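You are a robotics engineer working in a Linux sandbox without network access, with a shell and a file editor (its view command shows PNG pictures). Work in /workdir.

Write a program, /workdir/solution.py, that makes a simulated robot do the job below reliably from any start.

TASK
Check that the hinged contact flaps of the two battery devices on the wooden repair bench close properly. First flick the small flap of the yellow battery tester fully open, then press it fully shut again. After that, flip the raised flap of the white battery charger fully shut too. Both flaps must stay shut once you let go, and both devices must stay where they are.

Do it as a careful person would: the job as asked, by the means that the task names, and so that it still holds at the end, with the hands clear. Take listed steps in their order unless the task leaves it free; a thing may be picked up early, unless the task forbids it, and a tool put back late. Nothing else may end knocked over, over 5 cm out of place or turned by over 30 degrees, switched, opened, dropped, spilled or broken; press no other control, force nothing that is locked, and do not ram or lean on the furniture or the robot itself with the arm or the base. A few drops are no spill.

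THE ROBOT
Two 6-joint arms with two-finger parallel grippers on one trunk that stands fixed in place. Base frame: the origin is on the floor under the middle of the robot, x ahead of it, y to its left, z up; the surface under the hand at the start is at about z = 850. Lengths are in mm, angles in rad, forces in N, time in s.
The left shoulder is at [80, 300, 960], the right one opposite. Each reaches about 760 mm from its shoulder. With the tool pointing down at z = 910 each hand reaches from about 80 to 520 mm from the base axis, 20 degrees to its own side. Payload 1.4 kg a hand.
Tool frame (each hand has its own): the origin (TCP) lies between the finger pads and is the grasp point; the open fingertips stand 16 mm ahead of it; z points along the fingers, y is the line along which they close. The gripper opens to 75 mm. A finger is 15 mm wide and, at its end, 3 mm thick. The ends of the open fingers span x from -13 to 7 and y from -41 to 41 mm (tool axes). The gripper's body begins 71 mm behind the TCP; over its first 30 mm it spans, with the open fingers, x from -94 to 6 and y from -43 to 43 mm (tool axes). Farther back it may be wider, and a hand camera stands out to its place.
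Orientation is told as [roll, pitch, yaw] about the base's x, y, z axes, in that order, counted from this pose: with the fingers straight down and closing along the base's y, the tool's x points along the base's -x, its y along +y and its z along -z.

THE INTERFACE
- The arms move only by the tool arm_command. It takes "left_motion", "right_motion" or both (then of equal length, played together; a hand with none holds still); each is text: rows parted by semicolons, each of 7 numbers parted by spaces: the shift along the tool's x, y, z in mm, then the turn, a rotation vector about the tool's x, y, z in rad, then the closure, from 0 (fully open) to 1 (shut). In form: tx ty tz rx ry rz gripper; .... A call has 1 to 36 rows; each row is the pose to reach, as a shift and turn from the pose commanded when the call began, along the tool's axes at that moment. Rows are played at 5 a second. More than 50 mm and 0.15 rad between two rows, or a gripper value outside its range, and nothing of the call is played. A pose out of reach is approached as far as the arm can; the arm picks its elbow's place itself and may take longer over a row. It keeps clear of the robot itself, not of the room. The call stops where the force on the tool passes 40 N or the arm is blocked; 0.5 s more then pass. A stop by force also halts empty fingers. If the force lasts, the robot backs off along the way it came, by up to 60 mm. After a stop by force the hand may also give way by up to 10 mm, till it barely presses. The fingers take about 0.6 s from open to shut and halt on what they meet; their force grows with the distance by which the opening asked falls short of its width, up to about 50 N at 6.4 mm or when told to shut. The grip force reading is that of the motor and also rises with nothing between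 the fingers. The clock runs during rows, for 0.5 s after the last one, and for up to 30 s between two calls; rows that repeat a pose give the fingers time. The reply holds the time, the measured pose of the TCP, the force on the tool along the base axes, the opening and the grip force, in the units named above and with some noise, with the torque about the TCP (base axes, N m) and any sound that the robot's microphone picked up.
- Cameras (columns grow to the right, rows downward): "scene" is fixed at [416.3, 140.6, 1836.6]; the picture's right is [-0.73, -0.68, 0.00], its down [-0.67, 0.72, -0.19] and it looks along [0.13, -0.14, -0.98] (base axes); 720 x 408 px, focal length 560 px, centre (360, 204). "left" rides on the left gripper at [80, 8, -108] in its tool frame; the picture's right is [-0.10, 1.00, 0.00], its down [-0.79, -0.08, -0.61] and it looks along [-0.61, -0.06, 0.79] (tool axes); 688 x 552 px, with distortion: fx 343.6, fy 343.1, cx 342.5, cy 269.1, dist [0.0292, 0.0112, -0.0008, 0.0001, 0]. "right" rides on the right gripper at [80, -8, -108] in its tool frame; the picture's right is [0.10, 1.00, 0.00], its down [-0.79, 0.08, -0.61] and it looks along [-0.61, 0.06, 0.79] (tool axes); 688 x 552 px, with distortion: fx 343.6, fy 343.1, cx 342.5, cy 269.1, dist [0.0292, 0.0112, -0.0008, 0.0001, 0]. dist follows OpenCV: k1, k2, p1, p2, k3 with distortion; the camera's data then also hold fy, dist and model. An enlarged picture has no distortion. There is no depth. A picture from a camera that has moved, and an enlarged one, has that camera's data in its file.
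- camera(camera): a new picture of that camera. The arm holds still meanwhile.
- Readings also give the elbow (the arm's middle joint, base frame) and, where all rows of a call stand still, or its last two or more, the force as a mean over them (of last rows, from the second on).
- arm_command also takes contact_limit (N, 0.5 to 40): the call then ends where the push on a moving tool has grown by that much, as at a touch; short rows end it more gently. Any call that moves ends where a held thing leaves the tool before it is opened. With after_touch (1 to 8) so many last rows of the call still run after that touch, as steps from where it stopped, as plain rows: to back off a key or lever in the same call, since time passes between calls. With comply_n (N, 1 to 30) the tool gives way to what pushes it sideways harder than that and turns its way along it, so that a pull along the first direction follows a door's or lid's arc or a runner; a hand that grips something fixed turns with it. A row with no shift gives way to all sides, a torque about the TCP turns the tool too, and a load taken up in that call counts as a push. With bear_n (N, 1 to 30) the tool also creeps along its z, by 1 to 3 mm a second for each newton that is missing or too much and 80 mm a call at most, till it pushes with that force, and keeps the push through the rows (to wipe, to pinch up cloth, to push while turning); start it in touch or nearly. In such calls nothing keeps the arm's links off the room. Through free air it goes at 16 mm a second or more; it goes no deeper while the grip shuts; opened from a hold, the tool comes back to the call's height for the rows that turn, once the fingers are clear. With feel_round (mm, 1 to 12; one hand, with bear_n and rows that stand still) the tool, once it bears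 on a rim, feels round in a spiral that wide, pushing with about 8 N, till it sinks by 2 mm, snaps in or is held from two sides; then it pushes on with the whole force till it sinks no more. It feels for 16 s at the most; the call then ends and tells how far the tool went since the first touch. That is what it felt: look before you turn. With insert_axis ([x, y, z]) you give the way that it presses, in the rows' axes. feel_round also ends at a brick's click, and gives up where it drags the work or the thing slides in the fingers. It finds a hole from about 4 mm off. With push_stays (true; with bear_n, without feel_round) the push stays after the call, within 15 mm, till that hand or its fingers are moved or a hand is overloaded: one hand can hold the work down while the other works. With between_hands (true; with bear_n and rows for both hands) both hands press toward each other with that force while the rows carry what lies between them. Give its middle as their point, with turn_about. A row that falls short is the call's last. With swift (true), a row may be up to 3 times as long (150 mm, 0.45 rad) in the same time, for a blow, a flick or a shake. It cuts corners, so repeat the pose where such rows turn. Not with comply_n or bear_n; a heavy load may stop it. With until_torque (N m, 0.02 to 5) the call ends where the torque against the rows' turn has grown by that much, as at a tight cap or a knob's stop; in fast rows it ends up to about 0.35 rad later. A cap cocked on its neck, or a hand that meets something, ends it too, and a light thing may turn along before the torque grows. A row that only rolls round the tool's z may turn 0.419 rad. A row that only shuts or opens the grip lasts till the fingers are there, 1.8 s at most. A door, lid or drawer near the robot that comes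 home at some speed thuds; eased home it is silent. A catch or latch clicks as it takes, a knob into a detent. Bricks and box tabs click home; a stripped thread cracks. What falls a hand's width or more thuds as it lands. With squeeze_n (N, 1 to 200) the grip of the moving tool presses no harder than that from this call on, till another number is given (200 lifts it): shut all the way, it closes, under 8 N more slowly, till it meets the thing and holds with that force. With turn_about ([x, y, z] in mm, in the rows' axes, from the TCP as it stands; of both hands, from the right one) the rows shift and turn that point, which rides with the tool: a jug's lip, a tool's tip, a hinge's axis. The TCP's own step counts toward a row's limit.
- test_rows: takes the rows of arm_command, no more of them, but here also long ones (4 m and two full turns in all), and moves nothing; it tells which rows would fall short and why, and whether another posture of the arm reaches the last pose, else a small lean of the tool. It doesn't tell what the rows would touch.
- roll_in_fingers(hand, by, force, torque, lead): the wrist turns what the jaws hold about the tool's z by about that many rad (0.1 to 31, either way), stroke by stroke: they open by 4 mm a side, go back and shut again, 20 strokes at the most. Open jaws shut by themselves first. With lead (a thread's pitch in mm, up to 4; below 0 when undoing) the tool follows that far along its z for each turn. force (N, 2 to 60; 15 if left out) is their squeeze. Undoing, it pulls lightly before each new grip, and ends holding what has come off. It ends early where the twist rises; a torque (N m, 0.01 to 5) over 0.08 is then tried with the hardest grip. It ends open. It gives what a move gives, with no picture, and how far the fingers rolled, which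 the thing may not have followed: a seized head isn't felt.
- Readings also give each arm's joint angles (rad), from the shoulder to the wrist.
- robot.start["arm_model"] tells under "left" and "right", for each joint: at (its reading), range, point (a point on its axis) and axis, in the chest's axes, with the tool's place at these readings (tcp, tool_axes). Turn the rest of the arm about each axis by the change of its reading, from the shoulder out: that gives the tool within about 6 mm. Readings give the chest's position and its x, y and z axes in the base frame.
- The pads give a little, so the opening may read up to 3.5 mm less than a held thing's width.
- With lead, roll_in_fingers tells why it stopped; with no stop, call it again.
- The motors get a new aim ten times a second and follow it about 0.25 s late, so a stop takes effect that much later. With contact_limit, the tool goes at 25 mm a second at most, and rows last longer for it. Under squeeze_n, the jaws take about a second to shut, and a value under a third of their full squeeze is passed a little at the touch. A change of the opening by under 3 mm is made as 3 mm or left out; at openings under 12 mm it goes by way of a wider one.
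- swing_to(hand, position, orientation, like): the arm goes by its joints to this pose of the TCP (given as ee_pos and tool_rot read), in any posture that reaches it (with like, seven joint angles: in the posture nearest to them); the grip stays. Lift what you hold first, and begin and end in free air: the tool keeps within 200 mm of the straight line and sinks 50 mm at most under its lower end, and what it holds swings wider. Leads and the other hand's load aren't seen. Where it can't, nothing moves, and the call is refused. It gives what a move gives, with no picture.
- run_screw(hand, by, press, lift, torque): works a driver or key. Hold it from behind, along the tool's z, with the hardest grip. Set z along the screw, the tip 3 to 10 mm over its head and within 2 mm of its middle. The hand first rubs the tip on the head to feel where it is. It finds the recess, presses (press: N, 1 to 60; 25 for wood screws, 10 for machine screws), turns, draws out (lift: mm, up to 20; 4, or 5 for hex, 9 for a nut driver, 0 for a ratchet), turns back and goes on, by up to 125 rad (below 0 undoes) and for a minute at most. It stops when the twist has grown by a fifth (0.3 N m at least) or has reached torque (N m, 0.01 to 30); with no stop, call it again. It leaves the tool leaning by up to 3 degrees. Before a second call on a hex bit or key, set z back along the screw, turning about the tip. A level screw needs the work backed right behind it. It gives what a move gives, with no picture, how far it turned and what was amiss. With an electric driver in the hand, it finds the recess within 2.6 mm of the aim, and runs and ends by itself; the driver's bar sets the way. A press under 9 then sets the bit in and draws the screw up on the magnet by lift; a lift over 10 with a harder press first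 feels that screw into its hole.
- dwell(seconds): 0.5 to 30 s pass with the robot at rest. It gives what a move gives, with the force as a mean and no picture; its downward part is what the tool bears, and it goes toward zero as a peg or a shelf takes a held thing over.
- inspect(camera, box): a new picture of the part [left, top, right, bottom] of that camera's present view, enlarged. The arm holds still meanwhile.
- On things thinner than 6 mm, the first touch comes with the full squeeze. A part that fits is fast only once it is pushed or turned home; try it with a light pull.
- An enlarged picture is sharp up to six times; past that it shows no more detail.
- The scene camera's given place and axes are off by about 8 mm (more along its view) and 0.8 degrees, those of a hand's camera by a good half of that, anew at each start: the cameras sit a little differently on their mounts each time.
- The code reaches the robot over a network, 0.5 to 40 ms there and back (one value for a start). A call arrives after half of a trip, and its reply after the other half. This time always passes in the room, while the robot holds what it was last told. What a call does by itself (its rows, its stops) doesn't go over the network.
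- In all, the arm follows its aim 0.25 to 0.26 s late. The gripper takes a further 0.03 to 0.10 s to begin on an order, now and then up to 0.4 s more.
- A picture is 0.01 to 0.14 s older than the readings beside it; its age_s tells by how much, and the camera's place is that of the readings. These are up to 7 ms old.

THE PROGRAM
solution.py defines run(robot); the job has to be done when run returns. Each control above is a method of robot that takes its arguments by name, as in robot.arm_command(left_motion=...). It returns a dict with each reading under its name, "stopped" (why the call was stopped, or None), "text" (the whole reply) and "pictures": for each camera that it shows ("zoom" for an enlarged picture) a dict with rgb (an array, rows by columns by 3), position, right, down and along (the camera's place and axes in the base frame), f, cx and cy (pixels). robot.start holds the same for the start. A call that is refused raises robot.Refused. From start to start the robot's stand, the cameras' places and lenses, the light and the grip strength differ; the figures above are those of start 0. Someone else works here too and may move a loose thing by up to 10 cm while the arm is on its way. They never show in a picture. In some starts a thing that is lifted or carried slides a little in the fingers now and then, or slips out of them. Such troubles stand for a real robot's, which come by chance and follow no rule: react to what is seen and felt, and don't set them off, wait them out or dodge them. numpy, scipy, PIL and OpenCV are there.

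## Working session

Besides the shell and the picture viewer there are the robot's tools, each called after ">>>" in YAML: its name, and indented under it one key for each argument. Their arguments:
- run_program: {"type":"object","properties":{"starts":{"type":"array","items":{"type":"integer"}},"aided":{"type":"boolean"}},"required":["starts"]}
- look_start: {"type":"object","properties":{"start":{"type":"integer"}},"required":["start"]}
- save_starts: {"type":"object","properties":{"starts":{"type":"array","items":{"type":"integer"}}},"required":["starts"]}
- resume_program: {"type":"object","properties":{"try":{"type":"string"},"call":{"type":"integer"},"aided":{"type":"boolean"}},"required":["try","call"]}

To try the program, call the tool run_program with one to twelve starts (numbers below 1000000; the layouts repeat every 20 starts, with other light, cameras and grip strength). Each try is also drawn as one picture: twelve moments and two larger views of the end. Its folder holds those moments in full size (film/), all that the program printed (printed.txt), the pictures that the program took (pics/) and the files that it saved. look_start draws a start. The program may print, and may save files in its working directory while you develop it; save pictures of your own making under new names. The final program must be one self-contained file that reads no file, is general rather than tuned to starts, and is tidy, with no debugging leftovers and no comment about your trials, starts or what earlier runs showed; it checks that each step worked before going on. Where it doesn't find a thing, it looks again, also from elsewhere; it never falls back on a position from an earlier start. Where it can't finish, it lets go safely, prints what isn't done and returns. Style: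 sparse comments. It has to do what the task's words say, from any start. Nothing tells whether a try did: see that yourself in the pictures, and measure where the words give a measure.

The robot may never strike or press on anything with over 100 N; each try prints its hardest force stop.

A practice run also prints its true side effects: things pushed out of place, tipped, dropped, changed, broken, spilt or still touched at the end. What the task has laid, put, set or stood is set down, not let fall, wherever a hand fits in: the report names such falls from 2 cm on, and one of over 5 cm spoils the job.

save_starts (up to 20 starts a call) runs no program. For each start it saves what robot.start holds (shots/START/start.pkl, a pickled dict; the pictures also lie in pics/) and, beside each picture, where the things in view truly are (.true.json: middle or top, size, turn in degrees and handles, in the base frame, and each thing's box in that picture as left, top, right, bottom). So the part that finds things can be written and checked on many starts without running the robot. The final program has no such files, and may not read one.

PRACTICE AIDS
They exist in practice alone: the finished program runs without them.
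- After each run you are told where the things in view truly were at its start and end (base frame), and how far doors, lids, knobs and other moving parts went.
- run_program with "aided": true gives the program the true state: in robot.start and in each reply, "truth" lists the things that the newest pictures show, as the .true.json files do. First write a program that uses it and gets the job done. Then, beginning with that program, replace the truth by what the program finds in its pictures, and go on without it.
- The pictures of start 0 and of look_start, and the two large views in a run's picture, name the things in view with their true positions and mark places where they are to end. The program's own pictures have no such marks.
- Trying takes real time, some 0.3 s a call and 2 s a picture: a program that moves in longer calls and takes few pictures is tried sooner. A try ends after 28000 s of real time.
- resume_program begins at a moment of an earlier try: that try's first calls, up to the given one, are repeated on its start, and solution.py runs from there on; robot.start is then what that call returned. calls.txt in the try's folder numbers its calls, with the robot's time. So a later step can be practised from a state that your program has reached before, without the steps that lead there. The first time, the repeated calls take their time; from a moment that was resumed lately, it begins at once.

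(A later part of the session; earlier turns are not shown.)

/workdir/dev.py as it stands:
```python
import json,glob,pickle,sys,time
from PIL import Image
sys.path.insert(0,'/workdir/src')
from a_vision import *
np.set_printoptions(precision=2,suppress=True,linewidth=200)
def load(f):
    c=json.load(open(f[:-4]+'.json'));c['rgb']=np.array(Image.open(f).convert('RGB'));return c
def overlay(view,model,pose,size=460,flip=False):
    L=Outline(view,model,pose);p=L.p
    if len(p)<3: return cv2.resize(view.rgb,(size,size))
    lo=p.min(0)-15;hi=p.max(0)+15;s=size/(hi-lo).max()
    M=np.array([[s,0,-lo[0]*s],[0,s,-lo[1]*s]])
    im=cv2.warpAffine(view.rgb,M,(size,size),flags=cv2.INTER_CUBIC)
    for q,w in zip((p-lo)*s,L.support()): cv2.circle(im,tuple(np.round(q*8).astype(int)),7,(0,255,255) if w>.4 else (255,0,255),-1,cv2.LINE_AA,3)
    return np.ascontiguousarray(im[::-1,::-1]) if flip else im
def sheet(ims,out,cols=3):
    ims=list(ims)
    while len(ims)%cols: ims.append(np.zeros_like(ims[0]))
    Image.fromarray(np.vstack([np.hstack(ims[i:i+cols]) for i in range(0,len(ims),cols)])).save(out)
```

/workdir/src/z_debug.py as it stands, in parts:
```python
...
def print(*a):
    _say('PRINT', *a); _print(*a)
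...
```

```bash
cd /workdir && cat src/b_motion.py && cat src/z_debug.py && cat show.sh
```

```text
# ---------------------------------------------------------------- the arms

SLACK = np.array([4, 13, 11, 10, 6, 6]) / 1000  # rad by which friction makes each joint trail its aim


def attitude(heading, dip, side, roll=np.pi / 2):
    """Fingers along heading, dipped below level, and rolled so that the camera is on the right (side 1) or left."""
    z = np.array([np.cos(dip) * np.cos(heading), np.cos(dip) * np.sin(heading), -np.sin(dip)])
    y = np.array([-np.sin(heading), np.cos(heading), 0])
    return np.c_[np.cross(y, z), y, z] @ rot(UP * -side * roll)


class Hand:
    """An arm, steered by the end of its shut fingers: the nose."""

    def __init__(self, robot, name):
        self.robot, self.name, self.side = robot, name, 1 if name == "left" else -1
        arm = robot.start["arm_model"][name]
        chest = Pose(np.array(robot.start["chest axes"]).T, robot.start["chest position"])
        self.joints = [i for i, (lo, hi) in enumerate(arm["range"]) if hi > lo]
        self.at, self.range = np.array(arm["at"])[self.joints], np.array(arm["range"])[self.joints]
        self.points = chest(np.array(arm["point"])[self.joints])
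        self.axes = np.array(arm["axis"])[self.joints] @ chest.R.T
        self.model_tool = Pose(chest.R @ np.array(arm["tool_axes"]).T, chest(np.array(arm["tcp"])))
        self.bias = np.zeros(6)
        self.read(robot.start)
        self.aim, self.facing, self.grip = self.q, self.tool.R, 0.0
        self.rest = self.nose + 150 * UP
        self.camera, self.out = None, False

    def chain(self, q):
        """The tool's pose at these joint angles, and how each joint shifts the nose and turns the tool."""
        A, t, axes, points = np.eye(3), np.zeros(3), [], []
        for point, axis, change in zip(self.points, self.axes, q - self.at):
            points.append(A @ point + t)
            axes.append(A @ axis)
            Q = rot(axis * change)
            A, t = A @ Q, t + A @ (point - Q @ point)
        tool = Pose(A @ self.model_tool.R, A @ self.model_tool.t + t)
        return tool, np.r_[np.cross(axes, tool(NOSE) - np.array(points)).T, np.array(axes).T]

    def solve(self, nose, R, q, bias):
        weight = np.repeat([1.0, 200.0], 3)
        for _ in range(40):
            tool, J = self.chain(q + bias)
            miss, J = weight * np.r_[nose - tool(NOSE), turn_of(R @ tool.R.T)], weight[:, None] * J
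            if np.linalg.norm(miss) < 0.05:
                return q
            step = np.linalg.solve(J.T @ J + 50 * np.eye(6), J.T @ miss)
            q = np.clip(q + step * 0.4 / max(0.4, abs(step).max()), *self.range.T)
        return None

    def read(self, reading):
        R = Rotation.from_euler("xyz", reading[self.name + "_tool_rot"]).as_matrix() * [-1, 1, -1]
        rough = np.array(reading[self.name + "_joint angles"])[self.joints]
        fine = self.solve(reading[self.name + "_ee_pos"] + R @ NOSE, R, rough, 0)
        self.reading, self.q = reading, rough if fine is None else fine

    @property
    def tool(self):
        return self.chain(self.q + self.bias)[0]

    @property
    def nose(self):
        return self.tool(NOSE)

    def calibrate(self, seen):
        """Finds the joints' zero errors from a device as seen, which truly stands upright on the bench."""
        upright, height = seen.R[:, 2] @ self.tool.R, BENCH_Z + seen.back(self.nose)[2]
        spread = np.r_[2, 0.012, 0.012, np.full(6, 0.045)]
        for _ in range(3):
            tool, J = self.chain(self.q + self.bias)
            miss = np.r_[height - tool(NOSE)[2], np.cross(tool.R @ upright, UP)[:2], -self.bias]
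            A = np.vstack([J[2:5], np.eye(6)]) / spread[:, None]
            self.bias = self.bias + np.linalg.lstsq(A, miss / spread, rcond=None)[0]

    def bearing(self, p):
        return np.arctan2(*(p - self.points[0])[1::-1])

    def reaches(self, noses, R, bend):
        """Whether the nose gets to all these places with the joints off their ends and the elbow this much bent."""
        q = np.array([0, 0.4, 1.6, 0, self.range[4].mean(), 0])
        for nose in noses:
            q = self.solve(nose, R, q, self.bias)
            if q is None or q[2] < bend or abs(q[:, None] - self.range).min() < 0.12:
                return False
        return True

    def move(self, noses, R=None, pace=35.0):
        """Takes the nose through these places, pace mm a row, turning to R on the way."""
        self.facing = self.facing if R is None else R
        start, way = self.tool.R, np.vstack([self.nose, *noses])
        turn = turn_of(start.T @ self.facing)
        legs = np.linalg.norm(np.diff(way, axis=0), axis=1) + 1e-6
        share = np.r_[0, np.cumsum(legs)] / legs.sum()
        counts = np.ceil(np.maximum(legs / pace, np.diff(share) * np.linalg.norm(turn) / 0.11)).astype(int)
        q, lead, aims = self.q, self.aim - self.q, []
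        limits = np.minimum(-SLACK, lead), np.maximum(SLACK, lead)
        for i, count in enumerate(counts):
            for s in np.arange(1, count + 1) / count:
                A = start @ rot(turn * (share[i] + s * (share[i + 1] - share[i])))
                goal = self.solve(way[i] + s * (way[i + 1] - way[i]), A, q, self.bias)
                if goal is None:
                    raise Trouble(f"the way is out of the {self.name} arm's reach")
                # A joint that turns round takes up its slack first, or the nose would sag off its line.
                before, lead = lead, np.clip(lead + 10 * (goal - q), *limits)
                if abs(lead - before).max() > 0.005:
                    aims.append(q + lead)
                q = goal
                aims.append(q + lead)
        aims.append(aims[-1])
        for first in range(0, len(aims), 36):
            self.play(aims[first:first + 36])

    def play(self, aims):
        begin = self.chain(self.aim)[0]
        rows = [[*begin.back(p.t), *turn_of(begin.R.T @ p.R), self.grip] for p, _ in map(self.chain, aims)]
        text = ";".join(" ".join(f"{v:.5f}" for v in row) for row in rows)
        self.read(self.robot.arm_command(**{self.name + "_motion": text}))
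        self.aim = aims[-1]
        if self.reading["stopped"] or "out of reach" in self.reading["text"]:
            self.aim = self.q
            raise Trouble(f"the {self.name} arm fell short: {self.reading['stopped'] or 'out of reach'}")

    def go(self, noses, pace, within):
        """Like move, and makes sure that the nose has got there."""
        self.move(noses, pace=pace)
        for _ in range(5):
            if np.linalg.norm(noses[-1] - self.nose) < within:
                return
            self.move(noses[-1:], pace=4)
        if np.linalg.norm(noses[-1] - self.nose) > within + 3:
            raise Trouble(f"the {self.name} hand does not get to its place")

    def picture(self):
        return View(self.robot.camera(camera=self.name)["pictures"][self.name])

    def view(self):
        view, tool = self.picture(), self.tool
        view.R, view.pos = tool.R @ self.camera.R, tool(self.camera.t)
        for P in HAND_OUTLINE:
            view.fill(view.hidden, tool(P), 1)
        return view

    def get_ready(self):
        """At first use: calibrates the camera on the open fingertips, then lifts the hand and shuts it."""
        if self.camera is None:
            view, start = View(self.robot.start["pictures"][self.name]), self.nose
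            for shift in (None, [20, 0, 40], [30, 25, 60], [30, -25, 60]):
                if shift:
                    self.move([start + shift])
                    view = self.picture()
                error = mount_error(view, self.tool, self.reading[self.name + "_gripper_width"])
                if error is not None:
                    break
            self.camera = Pose(self.tool.R.T @ view.R, self.tool.back(view.pos) + (0 if error is None else error))
            self.grip = 1.0
            self.move([start + 70 * UP])
            self.move([self.rest], attitude(0, 0.9, self.side, 0))
        self.out = True

    def withdraw(self):
        if self.out:
            back, here = -unit(self.tool.R[:, 2] * [1, 1, 0]), self.nose
            if here[2] < self.rest[2] - 20:
                self.move([here + 25 * back + 8 * UP, np.r_[(here + 60 * back)[:2], self.rest[2]]], self.tool.R, 15)
            self.move([self.rest], attitude(0, 0.9, self.side, 0))
            self.out = False


# ---------------------------------------------------------------- the job

FINGER_POINTS = np.vstack([np.linspace(a, b, 12) for z in range(16, -55, -3)
                           for a, b in zip(finger_slice(z)[[0, 2, 6, 4]], finger_slice(z)[[2, 6, 4, 0]])]) - NOSE


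class Device:
    """Where a device is, as the hand that saw it last counts it, and how its flap stands."""

    def __init__(self, robot, model, hands):
        self.robot, self.model, self.hands = robot, model, hands
        self.place, self.angle = None, None

    def search(self, view, leeway):
        pose, quality = max((fit(view, self.model, p, p, leeway) for p in search_bench(view, self.model)),
                            key=lambda found: found[1])
        if quality > 0.62:
            self.place, self.angle = Pose(rot(UP * pose.yaw), np.r_[pose.t[:2], BENCH_Z]), pose.angle
        return quality > 0.62

    def survey(self):
        """Finds the device anywhere on the bench: from above, or else with a hand's camera."""
        for hand in self.hands:
            hand.withdraw()
        for _ in range(2):
            if self.search(View(self.robot.camera(camera="scene")["pictures"]["scene"]), [30, 30, 8, 0.015, 0.015, 0.2]):
                return
        for hand in self.hands:
            hand.get_ready()
            for heading in -hand.side * np.radians([15, 35, 55]):
                R = attitude(heading, 0.8, hand.side)
                hand.move([hand.rest + 60 * UP + 90 * R[:, 2] * [1, 1, 0]], R)
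                if self.search(hand.view(), [30, 30, 30, 0.1, 0.1, 0.2]):
                    return
            hand.withdraw()
        raise Trouble(f"no camera finds the {self.model.name}")

    def look(self, hand):
        """Measures the device against the fingers; tells whether it was where it was expected."""
        view, leeway = hand.view(), [30, 30, 30, 0.1, 0.1, 0.1]
        pose, quality = max((fit(view, self.model, p, self.place, leeway)
                             for p in [self.place] + match_near(view, self.model, self.place)), key=lambda found: found[1])
        if quality < 0.6:
            raise Trouble(f"the hand's camera does not see the {self.model.name}")
        shift = np.linalg.norm(pose(self.model.pivot) - self.at(0, 0, 0))
        turn = np.linalg.norm(turn_of(pose.R @ self.place.R.T))
        nose, axes = pose.back(hand.nose), hand.tool.R.T @ pose.R
        hand.calibrate(pose)
        R = rot(UP * Pose(hand.tool.R @ axes, pose.t).yaw)
        self.place, self.angle = Pose(R, hand.nose - R @ nose), pose.angle
        return shift < 10 and turn < 0.05

    def track(self, hand, angle=None):
        """Corrects the device's place from close by, where little of it shows; angle: the flap's, if it is known."""
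        view, best, quality = hand.view(), None, 0.0
        for shift in sorted(itertools.product((0, -11, 11), repeat=3), key=np.linalg.norm):
            start = Pose(self.place.R, self.place.t + shift, angle)
            pose = refine(view, self.model, start, start, [15, 15, 15] + [0.004] * 4, (6, 5, 4, 3, 2, 1.5, 1.5))
            seen = Outline(view, self.model, pose).support()
            if len(seen) > 50 and seen.mean() > quality:
                best, quality = pose, seen.mean()
            if quality > 0.8:
                break
        if quality < 0.55:
            raise Trouble(f"the {self.model.name} is no longer where it was")
        self.place = Pose(self.place.R, best(self.model.pivot) - self.place.R @ self.model.pivot)

    def approach(self, plan):
        """Brings a hand near, until a look bears out the device's place and shows its flap."""
        for back, up in ((100, 80), (100, 80), (125, 75), (80, 85), (110, 105)):
            hand, R = plan(self)
            for other in self.hands:
                if other is not hand:
                    other.withdraw()
            hand.get_ready()
            hand.move([self.viewpoint(R, back, up)], R)
            if self.look(hand) and self.angle is not None:
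                return hand, R
        raise Trouble(f"the {self.model.name}'s flap can't be made out")

    def viewpoint(self, R, back=100, up=80):
        return self.at(0, 0, up) - back * unit(R[:, 2] * [1, 1, 0])

    def at(self, ahead, side, up):
        """A place counted from the middle of the hinge."""
        return self.place(self.model.on_flap(0, ahead, side, up))

    @property
    def heading(self):
        """The level direction in which the flap opens."""
        return np.arctan2(*(self.place.R @ -self.model.ahead)[1::-1])


def under_flap(device, degrees):
    """Where the nose bears on the flap's underside at this angle."""
    return device.place(device.model.on_flap(np.radians(degrees), 30, 0, -FLAP_THICK / 2 - 2))


def plan_opening(device):
    """A hand and an attitude that put the thin side of the fingers under the flap's free end."""
    places = [device.at(100, 0, 80), device.at(30, 0, -22), under_flap(device, 125)]
    for bend in (1.0, 0.75, 0.5):
        for hand in device.hands:
            for dip in np.radians([25, 20, 16]):
                for slant in np.radians([20, 10, 30, 0, 40, -10, -20, -30]):
                    R = attitude(device.heading - hand.side * slant, dip, hand.side)
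                    if hand.reaches(places, R, bend):
                        return hand, R
    raise Trouble(f"no hand reaches under the {device.model.name}'s flap")


def behind_flap(device, R):
    """Where the nose can go down just behind the raised flap, counted from the hinge: ahead and side."""
    model = device.model
    hinge = device.place.R @ model.flap_axes(0)
    side = -np.sign(R[:, 2] @ hinge[:, 1]) * max(model.width / 2 - 30, model.width / 10)
    fingers = np.vstack([FINGER_POINTS @ R.T @ hinge + [0, side, up] for up in (24, 32, 40)])
    to_flap = model.flap_axes(0).T @ model.flap_axes(OPEN)
    half = np.array([FLAP_LENGTH, model.width, FLAP_THICK]) / 2
    for ahead in np.arange(-20.0, -70, -1):
        outside = np.abs((fingers + [ahead, 0, 0]) @ to_flap - [half[0], 0, 0]) - half
        if np.linalg.norm(np.maximum(outside, 0), axis=1).min() > 7:
            break
    return ahead, side


def plan_shutting(device):
    """A hand and an attitude that bring the straight side of the fingers behind the flap."""
    options = []
    for rank, hand in enumerate(device.hands):
        for slant in np.radians(np.arange(25, 155, 5)):
            heading = device.heading - hand.side * slant
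            swerve = abs(np.angle(np.exp(1j * (heading - hand.bearing(device.at(0, 0, 0))))))
            for dip in np.radians(np.arange(15, 50, 5)):
                if swerve < 1.0:
                    merit = 2.5 * min(np.sin(slant), 0.7) + 1.3 * dip - 0.2 * swerve - 0.3 * rank
                    options.append((merit, hand, attitude(heading, dip, hand.side, np.radians(70))))
    options.sort(key=lambda option: -option[0])
    for bend in (1.0, 0.75, 0.5):
        for _, hand, R in options:
            if hand.reaches([device.at(-20, 0, 25)], R, bend):
                ahead, side = behind_flap(device, R)
                if hand.reaches([device.at(ahead, side, 25), device.at(ahead, side, 65), device.at(30, side, 0)], R, bend):
                    return hand, R
    raise Trouble(f"no hand reaches behind the {device.model.name}'s flap")


def open_flap(device, attempt):
    hand, R = device.approach(plan_opening)
    hand.go([device.at(80, 0, 30), device.at(68, 0, -22)], 20, 5)
    device.track(hand, device.angle)
    hand.go([device.at(55, 0, -22), device.at(30, 0, -22)], 8, 3.5)
    device.track(hand)
    hand.move([under_flap(device, a) for a in (0, 20, 40, 60, 75)], pace=12)
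    device.track(hand)
    hand.go([under_flap(device, a) for a in (88, min(100 + 6 * attempt, 118))], 8, 4)
    hand.move([device.at(25, 0, 45), device.viewpoint(R)], pace=20)
    device.approach(plan_shutting)  # the flap's angle shows best from the side
    if device.angle < OPEN - np.radians(5):
        raise Trouble(f"the flap stands at {np.degrees(device.angle):.0f} degrees")


def shut_flap(device, attempt):
    hand, R = device.approach(plan_shutting)
    ahead, side = behind_flap(device, R)
    hand.go([device.at(ahead, side, 65)], 20, 5)
    device.track(hand, device.angle)
    hand.go([device.at(ahead, side, 55), device.at(ahead, side, 24)], 8, 7)
    hand.move([device.at(27, side, 25)], pace=7)
    device.track(hand)
    hand.move([device.at(28, side, -4 - 5 * attempt)], pace=4)
    hand.move([device.at(28, side, 40), device.viewpoint(R)], pace=20)
    device.approach(lambda _: (hand, R))
    if device.angle > SHUT + np.radians(5):
        raise Trouble(f"the flap stands at {np.degrees(device.angle):.0f} degrees")


def withdraw(robot, hands):
    for hand in hands:
        try:
            hand.withdraw()
        except (Trouble, robot.Refused) as trouble:
            print(f"the {hand.name} hand could not be drawn back: {trouble}")


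def carry_out(robot, what, step, device):
    for attempt in range(4):
        try:
            if attempt or device.place is None:
                device.survey()
            step(device, attempt)
            print(f"done: {what}")
            return True
        except (Trouble, robot.Refused) as trouble:
            print(f"trouble with '{what}': {trouble}")
    return False


def run(robot):
    left, right = Hand(robot, "left"), Hand(robot, "right")
    tester, charger = Device(robot, TESTER, [left, right]), Device(robot, CHARGER, [right, left])
    steps = [("open the tester's flap", open_flap, tester),
             ("press the tester's flap shut", shut_flap, tester),
             ("shut the charger's flap", shut_flap, charger)]
    while steps and carry_out(robot, *steps[0]):
        steps.pop(0)
    withdraw(robot, [left, right])
    for what, _, _ in steps:
        print(f"not done: {what}")


# ---- debugging wrapper (not part of the final program)
import pickle as _pk
np.set_printoptions(precision=1, suppress=True, linewidth=200)
_log, _mv, _dev, _last, _out = [], [], [], [], []
_print = print
def _say(*a): _out.append(' '.join(str(x) for x in a))
def print(*a):
    _say('PRINT', *a); _print(*a)
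def _truth(r):
    out = []
    for x in r.get('truth') or []:
        if 'contact flap' in x['name']: out.append('%s=%.1f' % (x['name'].replace('battery ', '')[:4], x['now']))
        if x['name'] in ('battery tester', 'battery charger'): out.append('%s[%d, %d, %d]/%d' % (x['name'][8:9], *x['centre'], x['yaw']))
    return ' '.join(sorted(out))
def _rel(p):
    if not _dev: return ''
    d = _dev[-1]
    return (d.place.back(p) - d.model.pivot) @ d.model.flap_axes(0)
_move = Hand.move
def _dmove(self, noses, R=None, pace=35.0, **k):
    try: _move(self, noses, R, pace, **k)
    finally:
        r = self.reading
        _mv.append(dict(hand=self.name, noses=np.array(noses), pace=pace, aim=self.aim, tool=(self.tool.R, self.tool.t), q=self.q, bias=self.bias))
        _say('  t=%.1f %s' % (r['t'], self.name[0]), 'rel', _rel(self.nose), 'miss', self.nose - noses[-1], 'lead', np.round((self.aim - self.q) * 1000).astype(int), 'F', r[self.name + '_wrist_force'], _truth(r), *[l for l in r['text'].split('\n') if 'heard' in l or 'reach' in l], r['stopped'] or '')
Hand.move = _dmove
_fit = fit
def fit(view, model, start, prior, leeway):
    p, q = _fit(view, model, start, prior, leeway)
    _last.append((q, p, view))
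    return p, q
def _keep(model, tag):
    if not _last: return 0
    q, p, v = max(_last, key=lambda f: f[0])
    _log.append(dict(tag=tag, model=model.name, rgb=v.rgb, hidden=v.hidden, f=v.f, c=v.c, R=v.R, pos=v.pos, pR=p.R, pt=p.t, angle=p.angle, q=q))
    del _last[:]
    return q
_look = Device.look
def _dlook(self, hand, *a, **k):
    _dev.append(self); old = self.place.back(hand.nose); res = None
    try:
        res = _look(self, hand, *a, **k); return res
    finally:
        q = _keep(self.model, 'look')
        _say('LOOK %d' % (len(_log) - 1), self.model.name, 'q=%.2f' % q, res, 'place', self.place.t, '%.1f' % np.degrees(self.place.yaw), 'change', old - self.place.back(hand.nose), 'bias', np.degrees(hand.bias), 'angle', None if self.angle is None else round(float(np.degrees(self.angle)), 1), _truth(hand.reading))
Device.look = _dlook
_refine = refine
_track = Device.track
def _dtrack(self, hand, angle=None):
    global refine
    old = self.place.back(hand.nose); n = []
    def r(view, model, *a):
        p = _refine(view, model, *a); seen = Outline(view, model, p).support(); n.append(len(seen))
        _last.append((seen.mean() if len(seen) > 50 else 0, p, view)); return p
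    refine = r
    try: return _track(self, hand, angle)
    finally:
        refine = _refine
        q = _keep(self.model, 'look')
        _say('TRACK %d' % (len(_log) - 1), self.model.name, 'q=%.2f' % q, 'tries', len(n), 'pts', n[0], 'change', old - self.place.back(hand.nose), 'rel', _rel(hand.nose))
Device.track = _dtrack
_search = Device.search
def _dsearch(self, *a, **k):
    try: return _search(self, *a, **k)
    finally:
        q = _keep(self.model, 'survey')
        _say('SURVEY %d' % (len(_log) - 1), self.model.name, 'q=%.2f' % q, self.place and (self.place.t, round(float(np.degrees(self.place.yaw)), 1)), self.angle and round(float(np.degrees(self.angle)), 1))
Device.search = _dsearch
def _wrap_plan(f):
    def g(*a, **k):
        r = f(*a, **k); R = r[1]
        _say('PLAN', f.__name__, r[0].name, 'heading %.0f dip %.0f' % (np.degrees(np.arctan2(R[1, 2], R[0, 2])), np.degrees(np.arcsin(-R[2, 2]))))
        return r
    return g
plan_opening, plan_shutting = _wrap_plan(plan_opening), _wrap_plan(plan_shutting)
_run = run
def run(robot):
    try: _run(robot)
    finally:
        _pk.dump(_log, open('looks.pkl', 'wb'))
        _pk.dump((_mv, {k: v for k, v in robot.start.items() if k != 'pictures'}), open('moves.pkl', 'wb'))
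        open('log.txt', 'w').write('\n'.join(_out) + '\n')
for d in "$@"; do echo "== $d"; sed -E 's/c\[610, -(10|60|110), 888\]\/180 //; s/  +/ /g' /workdir/runs/$d/log.txt | cut -c1-190; done
```

```bash
cd /workdir && sh show.sh 012_start2 | head -70; ls runs | tail -20; cat looks.py
```

```text
== 012_start2
SURVEY 0 tester q=0.91 (array([610.8, 100.8, 850. ]), -0.7) -8.1
PLAN plan_opening left heading -21 dip 25
 t=3.1 l rel miss [-1.1 -0.7 0.4] lead [ -3 -13 -10 5 -1 -1] F [-0.2, -0.6, -1.8] char=115.0 t[611, 100, 889]/-90 test=-3.0 
 t=5.5 l rel miss [ 0. -0.5 1.2] lead [-5 -6 7 -4 -7 1] F [5.1, 0.0, 3.3] char=115.0 t[611, 100, 889]/-90 test=-3.0 
 t=9.6 l rel miss [ 0.3 0.2 -2.1] lead [ 5 9 13 -14 7 4] F [0.7, 0.2, 1.6] char=115.0 t[611, 100, 889]/-90 test=-3.0 
LOOK 1 tester q=0.91 False place [643.2 89.2 850.5] -1.1 change [ 22.4 -3.8 -40.7] bias [ 0. -0.7 -1.5 -4.9 -1.3 3.3] angle -2.3 char=115.0 t[611, 100, 889]/-90 test=-3.0
PLAN plan_opening left heading -21 dip 25
 t=11.4 l rel [ 94.7 -33.5 78.5] miss [-0.8 -0.6 -1.5] lead [ 3 13 -12 7 5 -11] F [-4.6, 2.0, 0.2] char=115.0 t[611, 100, 889]/-90 test=-3.0 
LOOK 2 tester q=0.90 True place [643.3 87.4 850.5] -1.7 change [-0.2 0.1 0.7] bias [ 0. -0.4 -1.7 -5. -1.7 3. ] angle -2.4 char=115.0 t[611, 100, 889]/-90 test=-3.0
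 t=15.1 l rel [ 67.9 1.3 -22.8] miss [ 0. -1.3 -0.8] lead [ -5 10 -3 -21 -1 -2] F [-3.1, 0.7, 0.8] char=115.0 t[611, 100, 889]/-90 test=-3.0 
TRACK 3 tester q=0.94 tries 1 pts 263 change [1.7 1.5 0.3] rel [ 69.7 2.8 -23.1]
 t=17.3 l rel [ 30.1 -0.7 -22.4] miss [-0. 0.7 -0.4] lead [-2 13 -8 2 -1 -1] F [-5.4, 0.7, 0.6] char=115.0 t[611, 100, 889]/-90 test=-3.0 
TRACK 4 tester q=0.94 tries 1 pts 374 change [-5.7 0. 2.9] rel [ 24.3 -0.7 -25.3]
 t=20.0 l rel [11.4 0.2 28.5] miss [ 0.2 -0.2 0.5] lead [-3 12 -7 6 -3 -6] F [-7.4, 2.2, 0.5] char=115.0 t[611, 100, 889]/-90 test=90.0 heard: thud 
TRACK 5 tester q=0.95 tries 1 pts 635 change [-3.9 0.8 2. ] rel [ 7.5 1. 26.5]
 t=21.2 l rel [-1. -0. 29.5] miss [-0.3 0. -0.7] lead [ -3 13 -13 12 -3 -5] F [-5.5, 0.8, -0.6] char=115.0 t[611, 100, 889]/-90 test=115.0 
 t=23.9 l rel [ 95. -33.1 79.7] miss [-0.7 -0. -0.3] lead [ -4 -11 5 17 -5 -8] F [4.9, -1.8, -0.2] char=115.0 t[611, 100, 889]/-90 test=115.0 
PLAN plan_shutting left heading -37 dip 15
 t=28.6 l rel [ 81.7 -58.4 79.1] miss [ 0.3 1. -0.9] lead [ -3 13 -10 -14 -7 -2] F [-4.7, 0.3, 0.2] char=115.0 t[611, 100, 889]/-90 test=115.0 
LOOK 6 tester q=0.95 True place [642.8 89.8 850.5] -1.9 change [ 7.7 0.8 -3.3] bias [ 0. -0.2 -1.7 -5. -2. 2.7] angle 115.4 char=115.0 t[611, 100, 889]/-90 test=115.0
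PRINT done: open the tester's flap
PLAN plan_shutting left heading -32 dip 15
 t=32.8 l rel [ 87.5 -50.7 79.8] miss [-0.8 0.8 -0.2] lead [ 5 -10 1 -2 5 5] F [4.4, -0.1, -0.1] char=115.0 t[611, 100, 889]/-90 test=115.0 
LOOK 7 tester q=0.95 True place [645.1 88.7 850.5] -1.5 change [ 0.9 -2.2 -1.3] bias [ 0. -0.2 -1.8 -5.2 -1.6 3. ] angle 114.8 char=115.0 t[611, 100, 889]/-90 test=115.0
 t=35.8 l rel [-60.2 -1.5 64.9] miss [-0.8 -0.9 -0.1] lead [ 2 17 -16 8 2 4] F [-14.7, 4.3, -0.9] char=115.0 t[611, 100, 889]/-90 test=115.0 
TRACK 8 tester q=0.97 tries 6 pts 203 change [-28.5 -2.4 14.7] rel [-88.7 -3.8 50.2]
 t=38.8 l rel [-60. -2.6 20.2] miss [-1. 0.3 -3.8] lead [ 2 15 10 -19 -3 -3] F [-0.4, -0.4, 1.6] char=115.0 t[611, 100, 889]/-90 test=115.0 
 t=42.3 l rel [26.8 -2.7 24.7] miss [ 0.2 0.3 -0.3] lead [ 5 -13 13 -23 7 6] F [4.1, -0.7, -0.1] char=115.0 t[611, 99, 889]/-91 test=-3.0 heard: thud 
TRACK 9 tester q=0.92 tries 1 pts 554 change [ 24.7 0.3 -12.9] rel [51.5 -2.4 37.7]
 t=45.7 l rel [25.7 -1. 5.6] miss [ 2.2 -1.4 9.6] lead [ -5 18 -3 -11 -3 -7] F [-4.8, 0.4, 1.6] char=115.0 t[611, 99, 889]/-90 test=-3.0 
 t=48.2 l rel [ 86.7 -51.4 79.9] miss [-0.4 0.9 -0.1] lead [ -4 -11 0 26 -7 -7] F [4.1, -2.1, -0.5] char=115.0 t[611, 99, 889]/-90 test=-3.0 
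 t=49.4 l rel [ 89.2 -48.7 76.3] miss [-2.9 -1.8 -3.7] lead [ 0 10 -13 9 -5 2] F [-3.5, 0.4, -0.5] char=115.0 t[611, 99, 889]/-90 test=-3.0 
LOOK 10 tester q=0.93 True place [645.1 86. 850.5] -2.2 change [ 4.4 0.3 -1.6] bias [ 0. -0.2 -1.7 -5.1 -1.8 3. ] angle -2.8 char=115.0 t[611, 99, 889]/-90 test=-3.0
PRINT done: press the tester's flap shut
 t=53.8 l rel [ 300.6 -240.1 96.5] miss [-3.6 -0. -0.9] lead [-6 -4 3 4 2 -7] F [0.6, -0.3, 1.3] char=115.0 t[611, 99, 889]/-90 test=-3.0 
SURVEY 11 charger q=0.86 (array([ 609.7, -108.8, 850. ]), -1.2) 113.2
PLAN plan_shutting right heading 14 dip 45
 t=56.8 r rel [278.3 358.7 8. ] miss [-0.9 -0. 0.9] lead [ 0 -14 -7 3 0 0] F [0.2, 0.0, -2.7] char=115.0 t[611, 99, 889]/-90 test=-3.0 
 t=59.2 r rel [278.1 357.8 87.8] miss [-0.6 0.9 0.7] lead [-3 -4 2 -3 -1 1] F [2.5, 0.6, 1.6] char=115.0 t[611, 99, 889]/-90 test=-3.0 
 t=62.3 r rel [163. 237.4 77.6] miss [2.7 1.1 2.1] lead [-1 9 -3 -5 -2 4] F [-1.0, -1.4, 1.0] char=115.0 t[611, 99, 889]/-90 test=-3.0 
LOOK 12 charger q=0.93 True place [ 608.9 -113.1 849.8] -0.9 change [ 2.9 -2.4 -2.5] bias [ 0. -0.5 -0.4 1.4 0.5 -0.4] angle 115.3 char=115.0 t[611, 99, 889]/-90 test=-3.0
 t=64.9 r rel [-32.5 22.5 63.7] miss [-0.7 -0.5 -1.3] lead [ -4 13 -12 6 -9 -8] F [-8.0, -0.5, -3.1] char=115.0 t[611, 99, 889]/-90 test=-3.0 
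TRACK 13 charger q=0.91 tries 1 pts 388 change [ 0.9 -0.5 2.5] rel [-32. 23.4 61.2]
 t=66.9 r rel [-32.4 22.9 22.3] miss [-1.2 -0.4 -1.7] lead [ -4 11 13 -18 -9 -4] F [-1.2, 0.6, 2.5] char=115.0 t[611, 99, 889]/-90 test=-3.0 
 t=70.2 r rel [26.6 21.8 23.8] miss [-0. -0.4 -1.2] lead [ 5 9 -7 5 8 10] F [-4.1, -1.8, -1.0] char=-3.0 t[611, 99, 889]/-90 test=-3.0 heard: thud 
TRACK 14 charger q=0.79 tries 27 pts 662 change [ 0. 2.1 -0.1] rel [24.4 21.8 23.9]
 t=73.7 r rel [30.5 18.3 3.7] miss [3.5 2.4 7.7] lead [ 2 19 17 0 5 1] F [-0.2, -0.7, 3.0] char=-3.0 t[611, 99, 889]/-90 test=-3.0 
 t=76.4 r rel [-27. 99. 75.8] miss [-2.3 -1.5 -4.2] lead [ 0 -12 6 11 -2 1] F [4.2, 0.4, 1.4] char=-3.0 t[611, 99, 889]/-90 test=-3.0 
 t=77.5 r rel [-25.5 97.8 80.4] miss [-1.1 -0.1 0.4] lead [ 2 -3 -5 -1 1 7] F [-2.4, -1.1, -2.0] char=-3.0 t[611, 99, 889]/-90 test=-3.0 
LOOK 15 charger q=0.74 True place [ 610.7 -113.3 849.8] -0.8 change [-0. -1.9 -2. ] bias [ 0. -0.4 -0.3 1. 0.6 -0.5] angle -2.6 char=-3.0 t[611, 99, 889]/-90 test=-3.0
PRINT done: shut the charger's flap
 t=81.5 r rel [-138.8 215.1 91.8] miss [-2.2 -0.7 0. ] lead [-3 -8 9 3 3 -7] F [2.2, 0.6, 1.7] char=-3.0 t[611, 99, 889]/-90 test=-3.0 
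002_start0
003_start0
004_start0
005_start0
006_start0
007_start0
008_start0
009_start1
009_start2
009_start3
009_start4
009_start5
010_start2
010_start5
011_start2
012_start2
012_start6
012_start7
from dev import *
def toview(d):
    v=View(dict(rgb=d['rgb'],f=d['f'],cx=d['c'][0],cy=d['c'][1],right=d['R'][:,0],down=d['R'][:,1],along=d['R'][:,2],position=d['pos']));v.hidden=d['hidden'];return v
def getlog(run): return pickle.load(open(glob.glob(f'runs/{run}*/**/looks.pkl',recursive=True)[0],'rb'))
def draw(d,size=440):
    v=toview(d);M=TESTER if d['model']=='tester' else CHARGER
    v.rgb=v.rgb.copy();cv2.drawContours(v.rgb,cv2.findContours(v.hidden,cv2.RETR_LIST,cv2.CHAIN_APPROX_NONE)[0],-1,(255,0,0),1)
    im=overlay(v,M,Pose(d['pR'],d['pt'],d['angle']),size)
    if d['tag']=='look':
        u=v.R.T@UP;k=int(round(np.arctan2(u[0],-u[1])/(np.pi/2)))%4;im=np.ascontiguousarray(np.rot90(im,k))
    return im
if __name__=='__main__':
    ims=[]
    for a in sys.argv[1:]:
        run,_,idx=a.partition(':');L=getlog(run)
        for i in ([int(i) for i in idx.split(',')] if idx else [i for i,d in enumerate(L) if d['tag']=='look']):
            im=draw(L[i],360);cv2.putText(im,f'{run}:{i}',(4,14),0,.5,(255,255,0),1);ims.append(im)
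    sheet(ims,'/tmp/a.png',4)
```

```bash
cd /workdir && sh show.sh 012_start6 | head -70; ls runs/012_start6 runs/012_start6/film; cat runs/012_start6/calls.txt | tail -5 | cut -c1-200
```

```text
== 012_start6
SURVEY 0 tester q=0.90 (array([600.7, 194.8, 850. ]), -0.2) 7.8
PLAN plan_opening left heading -20 dip 25
 t=3.2 l rel miss [-1.6 -0.1 0.1] lead [ -1 -13 -12 5 -2 0] F [0.3, -0.3, -2.6] char=115.0 t[611, 200, 889]/-90 test=-3.0 
 t=5.5 l rel miss [0.9 0.6 0.3] lead [ 6 -11 7 -2 6 6] F [2.5, 0.5, 1.6] char=115.0 t[611, 200, 889]/-90 test=-3.0 
 t=9.9 l rel miss [ 0.1 -0.2 -3.6] lead [ 6 5 14 -17 8 8] F [3.5, -0.9, 2.6] char=115.0 t[611, 200, 889]/-90 test=-3.0 
LOOK 1 tester q=0.89 False place [624.7 181.7 850.2] -4.6 change [ 20.4 0.2 -26.1] bias [ 0. -0.7 -0.9 -2.3 -2.6 4.9] angle -2.0 char=115.0 t[611, 200, 889]/-90 test=-3.0
PLAN plan_opening left heading -25 dip 25
 t=11.8 l rel [ 93.1 -33.8 79. ] miss [ 0.9 -0.4 -1. ] lead [-5 7 0 -5 -5 -7] F [1.3, -0.8, 1.6] char=115.0 t[611, 200, 889]/-90 test=-3.0 
LOOK 2 tester q=0.90 True place [624.1 184. 850.2] -4.9 change [0. 3.5 1.2] bias [ 0. -0.6 -0.9 -2.1 -3. 4.4] angle -1.9 char=115.0 t[611, 200, 889]/-90 test=-3.0
 t=14.4 l rel [ 69.4 0.7 -25.5] miss [-1.5 -0.6 -3.5] lead [ 3 10 13 -23 8 7] F [-0.1, 0.8, 1.5] char=115.0 t[611, 200, 889]/-90 test=-3.0 
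TRACK 3 tester q=0.88 tries 1 pts 246 change [ 5.2 -0.1 -1.3] rel [ 74.7 0.6 -24.3]
 t=16.8 l rel [ 30.8 -2.3 -24.3] miss [-0.6 2.3 -2.3] lead [ -2 13 -18 12 1 2] F [-4.2, 0.4, 1.0] char=115.0 t[611, 200, 889]/-90 test=-3.0 
TRACK 4 tester q=0.90 tries 1 pts 292 change [-0.7 6. 1.5] rel [ 30.1 3.7 -25.8]
 t=19.2 l rel [10.8 -0.4 29.6] miss [0.9 0.3 1.7] lead [ -4 14 -19 19 -8 -7] F [-5.2, 0.7, -0.3] char=115.0 t[611, 200, 889]/-90 test=87.8 heard: thud 
TRACK 5 tester q=0.91 tries 1 pts 580 change [-2.2 2.3 1.5] rel [ 8.6 2. 28.1]
 t=20.4 l rel [-1.5 -1.2 29.7] miss [ 0.3 1.2 -0.5] lead [ -1 12 -14 14 -4 -1] F [-4.9, -0.6, -1.1] char=115.0 t[611, 200, 889]/-90 test=115.0 
 t=23.2 l rel [ 94.9 -36.2 77.2] miss [-0.6 2.6 -2.8] lead [ 3 -16 5 19 1 -2] F [3.4, -0.7, -0.7] char=115.0 t[611, 200, 889]/-90 test=115.0 
PLAN plan_shutting left heading -35 dip 15
 t=26.6 l rel [ 86.1 -51.6 78.6] miss [ 0.6 1.6 -1.4] lead [ -2 10 -6 -20 -8 -3] F [-3.6, -0.8, 0.9] char=115.0 t[611, 200, 889]/-90 test=115.0 
LOOK 6 tester q=0.94 True place [622.1 187.6 850.2] -4.5 change [-4.9 -5. -0.3] bias [ 0. -0.5 -0.9 -2. -2.9 4.7] angle 114.2 char=115.0 t[611, 200, 889]/-90 test=115.0
PRINT done: open the tester's flap
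PLAN plan_shutting left heading -39 dip 15
 t=29.3 l rel [ 81.8 -58.4 78.2] miss [ 0.2 1. -1.8] lead [ -3 12 -17 16 -12 -9] F [-3.2, -0.9, 0.6] char=115.0 t[611, 200, 889]/-90 test=115.0 
LOOK 7 tester q=0.94 True place [619.8 187.4 850.1] -4.7 change [-0.8 0.2 0.8] bias [ 0. -0.6 -0.9 -1.5 -3.1 4.3] angle 114.2 char=115.0 t[611, 200, 889]/-90 test=115.0
 t=32.3 l rel [-55.8 -0.9 64.6] miss [-0.3 -1.5 -0.4] lead [ 2 11 -9 3 5 5] F [-9.6, 0.9, -0.6] char=115.0 t[611, 200, 889]/-90 test=115.0 
TRACK 8 tester q=0.91 tries 1 pts 233 change [-0.2 9.8 5.6] rel [-56. 8.9 59. ]
 t=34.6 l rel [-56. -3.8 20.3] miss [ 0.1 1.4 -3.7] lead [ 0 6 14 -15 4 1] F [1.5, 0.2, 2.2] char=115.0 t[611, 200, 889]/-90 test=115.0 
 t=37.9 l rel [27.1 -1.6 22.5] miss [-0.1 -0.8 -2.5] lead [ -6 -17 16 -21 -8 2] F [6.3, -0.1, -1.2] char=115.0 t[611, 200, 889]/-90 test=-3.0 heard: thud 
TRACK 9 tester q=0.87 tries 1 pts 568 change [ 4.3 -4.9 -5.9] rel [31.4 -6.5 28.4]
 t=40.7 l rel [26.9 -2.9 2.9] miss [1.2 0.4 6.9] lead [ 6 19 11 9 10 -1] F [0.0, 0.8, 3.2] char=115.0 t[611, 199, 889]/-90 test=-3.0 
 t=43.2 l rel [ 83.3 -56. 79.6] miss [-1.2 -0.9 -0.4] lead [-6 -9 5 10 -7 -6] F [4.0, -0.1, -0.2] char=115.0 t[611, 199, 889]/-90 test=-3.0 
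 t=44.4 l rel [ 82.1 -56.5 79.2] miss [ 0. -0.6 -0.8] lead [ -7 12 -11 9 -10 -4] F [-4.0, -1.4, -0.3] char=115.0 t[611, 199, 889]/-90 test=-3.0 
LOOK 10 tester q=0.91 True place [619.7 187. 850.1] -4.9 change [-4. -5.2 0.4] bias [ 0. -0.6 -0.9 -1.5 -3.1 4.3] angle -2.9 char=115.0 t[611, 199, 889]/-90 test=-3.0
PRINT done: press the tester's flap shut
 t=48.8 l rel [ 275.9 -127.2 93.1] miss [-0.8 -0.1 -1. ] lead [ 5 -13 9 9 9 -6] F [3.3, 0.9, 1.2] char=115.0 t[611, 199, 889]/-90 test=-3.0 
SURVEY 11 charger q=0.86 (array([600.3, -17.1, 850. ]), -0.2) 114.4
PLAN plan_shutting right heading 25 dip 45
 t=51.9 r rel [228.4 471.4 8.4] miss [-1.2 0.8 1.1] lead [ -1 -11 -10 4 2 -3] F [0.2, 0.2, -1.9] char=115.0 t[611, 199, 889]/-90 test=-3.0 
 t=54.2 r rel [228.7 471.4 87.2] miss [-1.6 0.8 -0.2] lead [-7 -4 2 -7 -8 -8] F [3.2, 0.9, 2.1] char=115.0 t[611, 199, 889]/-90 test=-3.0 
 t=57.0 r rel [126.8 267.5 74.7] miss [ 0.3 1.9 -1.2] lead [ 1 9 -12 -4 -6 3] F [-5.8, -2.2, -2.5] char=115.0 t[611, 199, 889]/-90 test=-3.0 
LOOK 12 charger q=0.93 False place [615.3 -7.8 850. ] 0.5 change [ 12.7 6.3 -13.3] bias [ 0. -0.7 -0.7 -0.6 -0.2 0.1] angle 115.6 char=115.0 t[611, 199, 889]/-90 test=-3.0
PLAN plan_shutting right heading 26 dip 45
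 t=58.8 r rel [-40.6 92. 76.2] miss [-1.4 1.7 -3.8] lead [ 1 10 -21 15 -4 -5] F [-3.8, -2.1, -1.5] char=115.0 t[611, 199, 889]/-90 test=-3.0 
LOOK 13 charger q=0.93 True place [615.9 -7.3 850. ] 0.6 change [-0. -0. 0.9] bias [ 0. -0.6 -0.7 -0.9 -0.2 0.1] angle 115.7 char=115.0 t[611, 199, 889]/-90 test=-3.0
 t=60.9 r rel [-29.9 21.4 69. ] miss [0.3 1.1 4. ] lead [-5 9 3 -5 -5 -9] F [-6.6, -0.2, -1.4] char=115.0 t[611, 199, 889]/-90 test=-3.0 
TRACK 14 charger q=0.90 tries 1 pts 455 change [ 2. -3.7 1.9] rel [-26.2 23.5 67.1]
 t=63.1 r rel [-31.4 22.2 21.7] miss [-0.4 -0.4 -2.3] lead [ -1 11 10 -12 -2 -7] F [1.1, 0.7, 1.4] char=115.0 t[611, 199, 889]/-90 test=-3.0 
 t=65.9 r rel [28.4 22.7 24.8] miss [-1. 1.4 -0.2] lead [ 0 15 -13 10 0 2] F [-5.5, -3.0, -0.9] char=-3.0 t[611, 199, 889]/-90 test=-3.0 heard: thud 
TRACK 15 charger q=0.76 tries 27 pts 636 change [0.5 2.6 0.3] rel [25.8 23.2 24.6]
 t=69.3 r rel [31.4 18.8 3.7] miss [2.9 3.4 7.7] lead [ 2 24 4 19 -2 5] F [1.4, -0.1, 2.3] char=-3.0 t[611, 199, 889]/-90 test=-3.0 
 t=72.5 r rel [-43.9 92.9 76.7] miss [-2.2 -1.8 -3.3] lead [ -2 -11 2 15 -6 -3] F [2.8, 1.7, 0.4] char=-3.0 t[611, 199, 889]/-90 test=-3.0 
 t=73.6 r rel [-39.4 90.6 82.5] miss [0.1 2.7 2.5] lead [ 1 8 -5 -11 -1 4] F [-6.1, -2.7, -2.1] char=-3.0 t[611, 199, 889]/-90 test=-3.0 
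LOOK 16 charger q=0.74 True place [618.5 -7.4 850.1] 0.6 change [-1.5 0.7 -1.6] bias [ 0. -0.4 -0.6 -1.4 -0.2 0. ] angle -3.0 char=-3.0 t[611, 199, 889]/-90 test=-3.0
PRINT done: shut the charger's flap
 t=76.9 r rel [-244.9 229.4 89.4] miss [ 0.1 -2.5 -2. ] lead [ 1 -14 4 17 4 -2] F [2.5, 0.8, 1.1] char=-3.0 t[611, 199, 889]/-90 test=-3.0 
runs/012_start6:
calls.txt
film
film.png
log.txt
looks.pkl
moves.pkl
pics
printed.txt
solution.py

runs/012_start6/film:
00_0s.png
01_0s.png
02_12s.png
03_17s.png
04_23s.png
05_35s.png
06_41s.png
07_49s.png
08_54s.png
09_61s.png
10_77s.png
11_77s.png
42 69.3 s arm_command
43 72.5 s arm_command
44 73.6 s arm_command
45 73.6 s camera
46 76.9 s arm_command
```

```bash
cd /workdir && python3 looks.py 012_start2:7,8,9,10 012_start6:7,8,9,10
```

```text
(no output)
```

View /tmp/a.png

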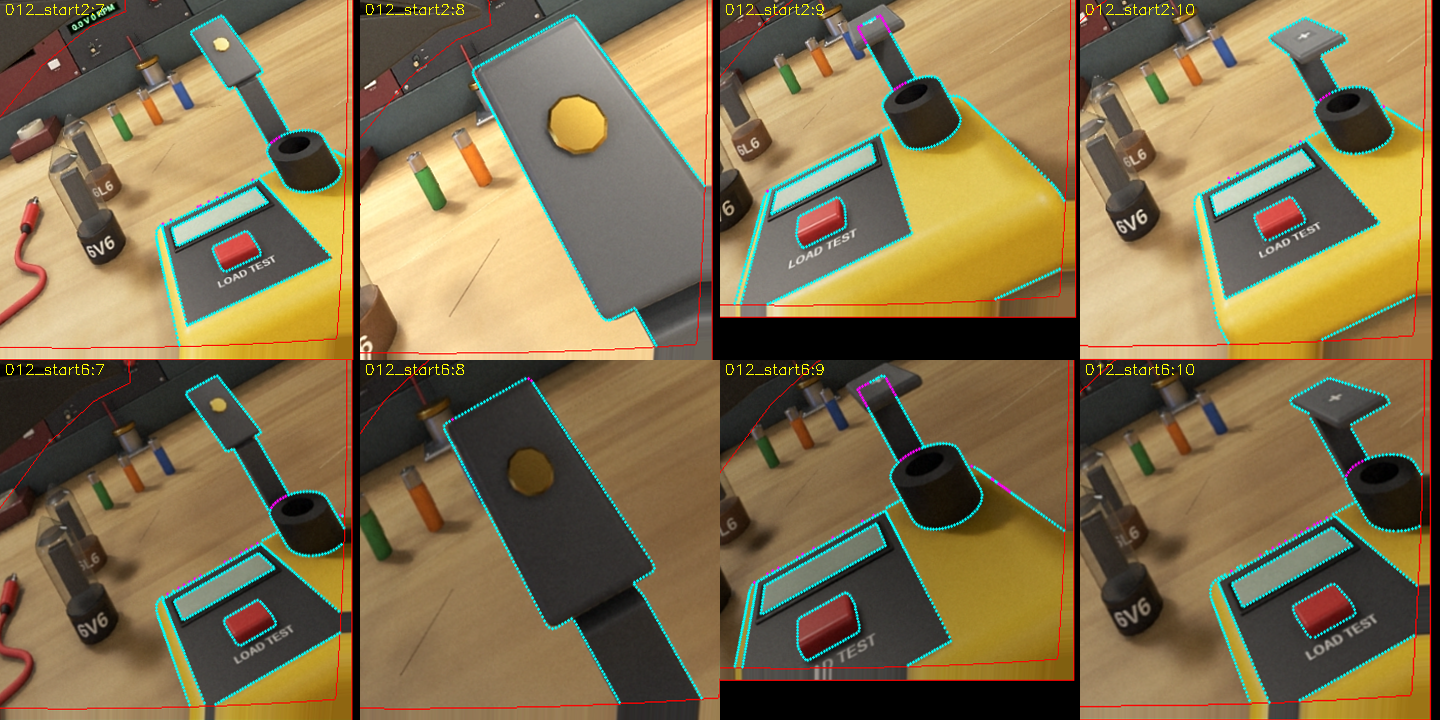

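```bash
cd /workdir && python3 -c "
from PIL import Image
a=Image.open('runs/012_start6/film/05_35s.png');print(a.size)
b=Image.open('runs/012_start6/film/03_17s.png')
c=Image.new('RGB',(a.width,a.height*2));c.paste(a,(0,0));c.paste(b,(0,a.height));c.save('/tmp/b.png')
"; python3 - <<'E'
import json
d=json.load(open('/workdir/shots/0/pics/000_scene.true.json')) if __import__('os').path.exists('/workdir/shots/0/pics/000_scene.true.json') else None
import glob
print(glob.glob('/workdir/shots/0/**/*.json',recursive=True))
for f in glob.glob('/workdir/shots/0/**/*scene*.true.json',recursive=True):
    d=json.load(open(f))
    for x in (d if isinstance(d,list) else d.get('things',d)): print({k:v for k,v in x.items() if k!='box'})
E
```

```text
(640, 400)
['/workdir/shots/0/pics/000_left.json', '/workdir/shots/0/pics/000_scene.json', '/workdir/shots/0/pics/000_scene.true.json', '/workdir/shots/0/pics/000_right.true.json', '/workdir/shots/0/pics/000_left.true.json', '/workdir/shots/0/pics/000_right.json']
{'name': 'battery tester contact flap', 'centre': [632.0, 164.0, 930.0], 'handles': [[612.0, 164.0, 929.0]], 'moves': 'turns', 'axis': [0.0, 1.0, 0.0], 'pivot': [652.0, 164.0, 931.0], 'now': -3.0, 'shut_open': [0.0, 115.0]}
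{'name': 'charger contact flap', 'centre': [609.0, -71.0, 946.0], 'handles': [[609.0, -79.0, 964.0]], 'moves': 'turns', 'axis': [1.0, 0.0, 0.01], 'pivot': [609.0, -62.0, 928.0], 'now': 115.0, 'shut_open': [0.0, 115.0]}
{'name': 'battery charger plug', 'centre': [532.0, -180.0, 871.0], 'size': [36.0, 40.0, 43.0], 'yaw': 89.0, 'tilt': 6, 'foot_top_z': [848.0, 895.0]}
{'name': 'battery tester test button', 'centre': [598.0, 220.0, 878.0], 'handles': [[598.0, 220.0, 881.0]], 'moves': 'slides', 'axis': [0.0, 0.0, -1.0], 'now': -0.0, 'shut_open': [0.0, 3.0]}
{'name': 'battery tester', 'centre': [611.0, 200.0, 889.0], 'size': [120.0, 86.0, 78.0], 'yaw': -90.0, 'tilt': 0, 'foot_top_z': [850.0, 928.0]}
{'name': 'battery charger cord', 'centre': [619.0, -148.0, 862.0], 'corners': [[563.0, -181.0, 879.0], [650.0, -190.0, 857.0], [658.0, -153.0, 862.0], [598.0, -74.0, 857.0]], 'top_z': 879.0}
{'name': 'amplifier valve', 'centre': [695.0, 305.0, 893.0], 'size': [32.0, 32.0, 87.0], 'yaw': -90.0, 'tilt': 0, 'foot_top_z': [850.0, 937.0]}
{'name': 'hand tools drawer', 'centre': [537.0, -68.0, 731.0], 'handles': [[382.0, -68.0, 740.0]], 'moves': 'slides', 'axis': [-1.0, 0.0, 0.0], 'now': 0.0, 'shut_open': [0.0, 300.0]}
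{'name': 'pickup winder reset button', 'centre': [718.0, -320.0, 904.0], 'handles': [[714.0, -320.0, 904.0]], 'moves': 'slides', 'axis': [1.0, 0.0, 0.0], 'now': -0.0, 'shut_open': [0.0, 3.0]}
{'name': 'red test lead', 'centre': [699.0, 445.0, 853.0], 'corners': [[678.0, 528.0, 853.0], [685.0, 360.0, 853.0], [766.0, 395.0, 856.0], [766.0, 495.0, 856.0]], 'top_z': 856.0}
{'name': 'charger charge button', 'centre': [565.0, 8.0, 875.0], 'handles': [[565.0, 8.0, 878.0]], 'moves': 'slides', 'axis': [0.01, 0.0, -1.0], 'now': -0.0, 'shut_open': [0.0, 3.0]}
{'name': 'components drawer', 'centre': [537.0, 575.0, 731.0], 'handles': [[382.0, 575.0, 740.0]], 'moves': 'slides', 'axis': [-1.0, 0.0, 0.0], 'now': 0.0, 'shut_open': [0.0, 300.0]}
{'name': 'battery charger', 'centre': [610.0, -10.0, 888.0], 'size': [150.0, 110.0, 74.0], 'yaw': 180.0, 'tilt': 1, 'foot_top_z': [850.0, 926.0]}
{'name': 'amplifier valve', 'centre': [780.0, 305.0, 893.0], 'size': [32.0, 32.0, 87.0], 'yaw': -90.0, 'tilt': 0, 'foot_top_z': [850.0, 937.0]}
{'name': 'winder faceplate', 'centre': [775.0, -205.0, 941.0], 'moves': 'turns', 'axis': [0.0, 0.0, -1.0], 'pivot': [775.0, -205.0, 940.0], 'now': 0.0, 'shut_open': [0.0, 360.0]}
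{'name': 'pickup bobbin', 'centre': [696.0, -45.0, 858.0], 'size': [62.0, 20.0, 16.0], 'yaw': -94.0, 'tilt': 0, 'foot_top_z': [850.0, 866.0]}
```

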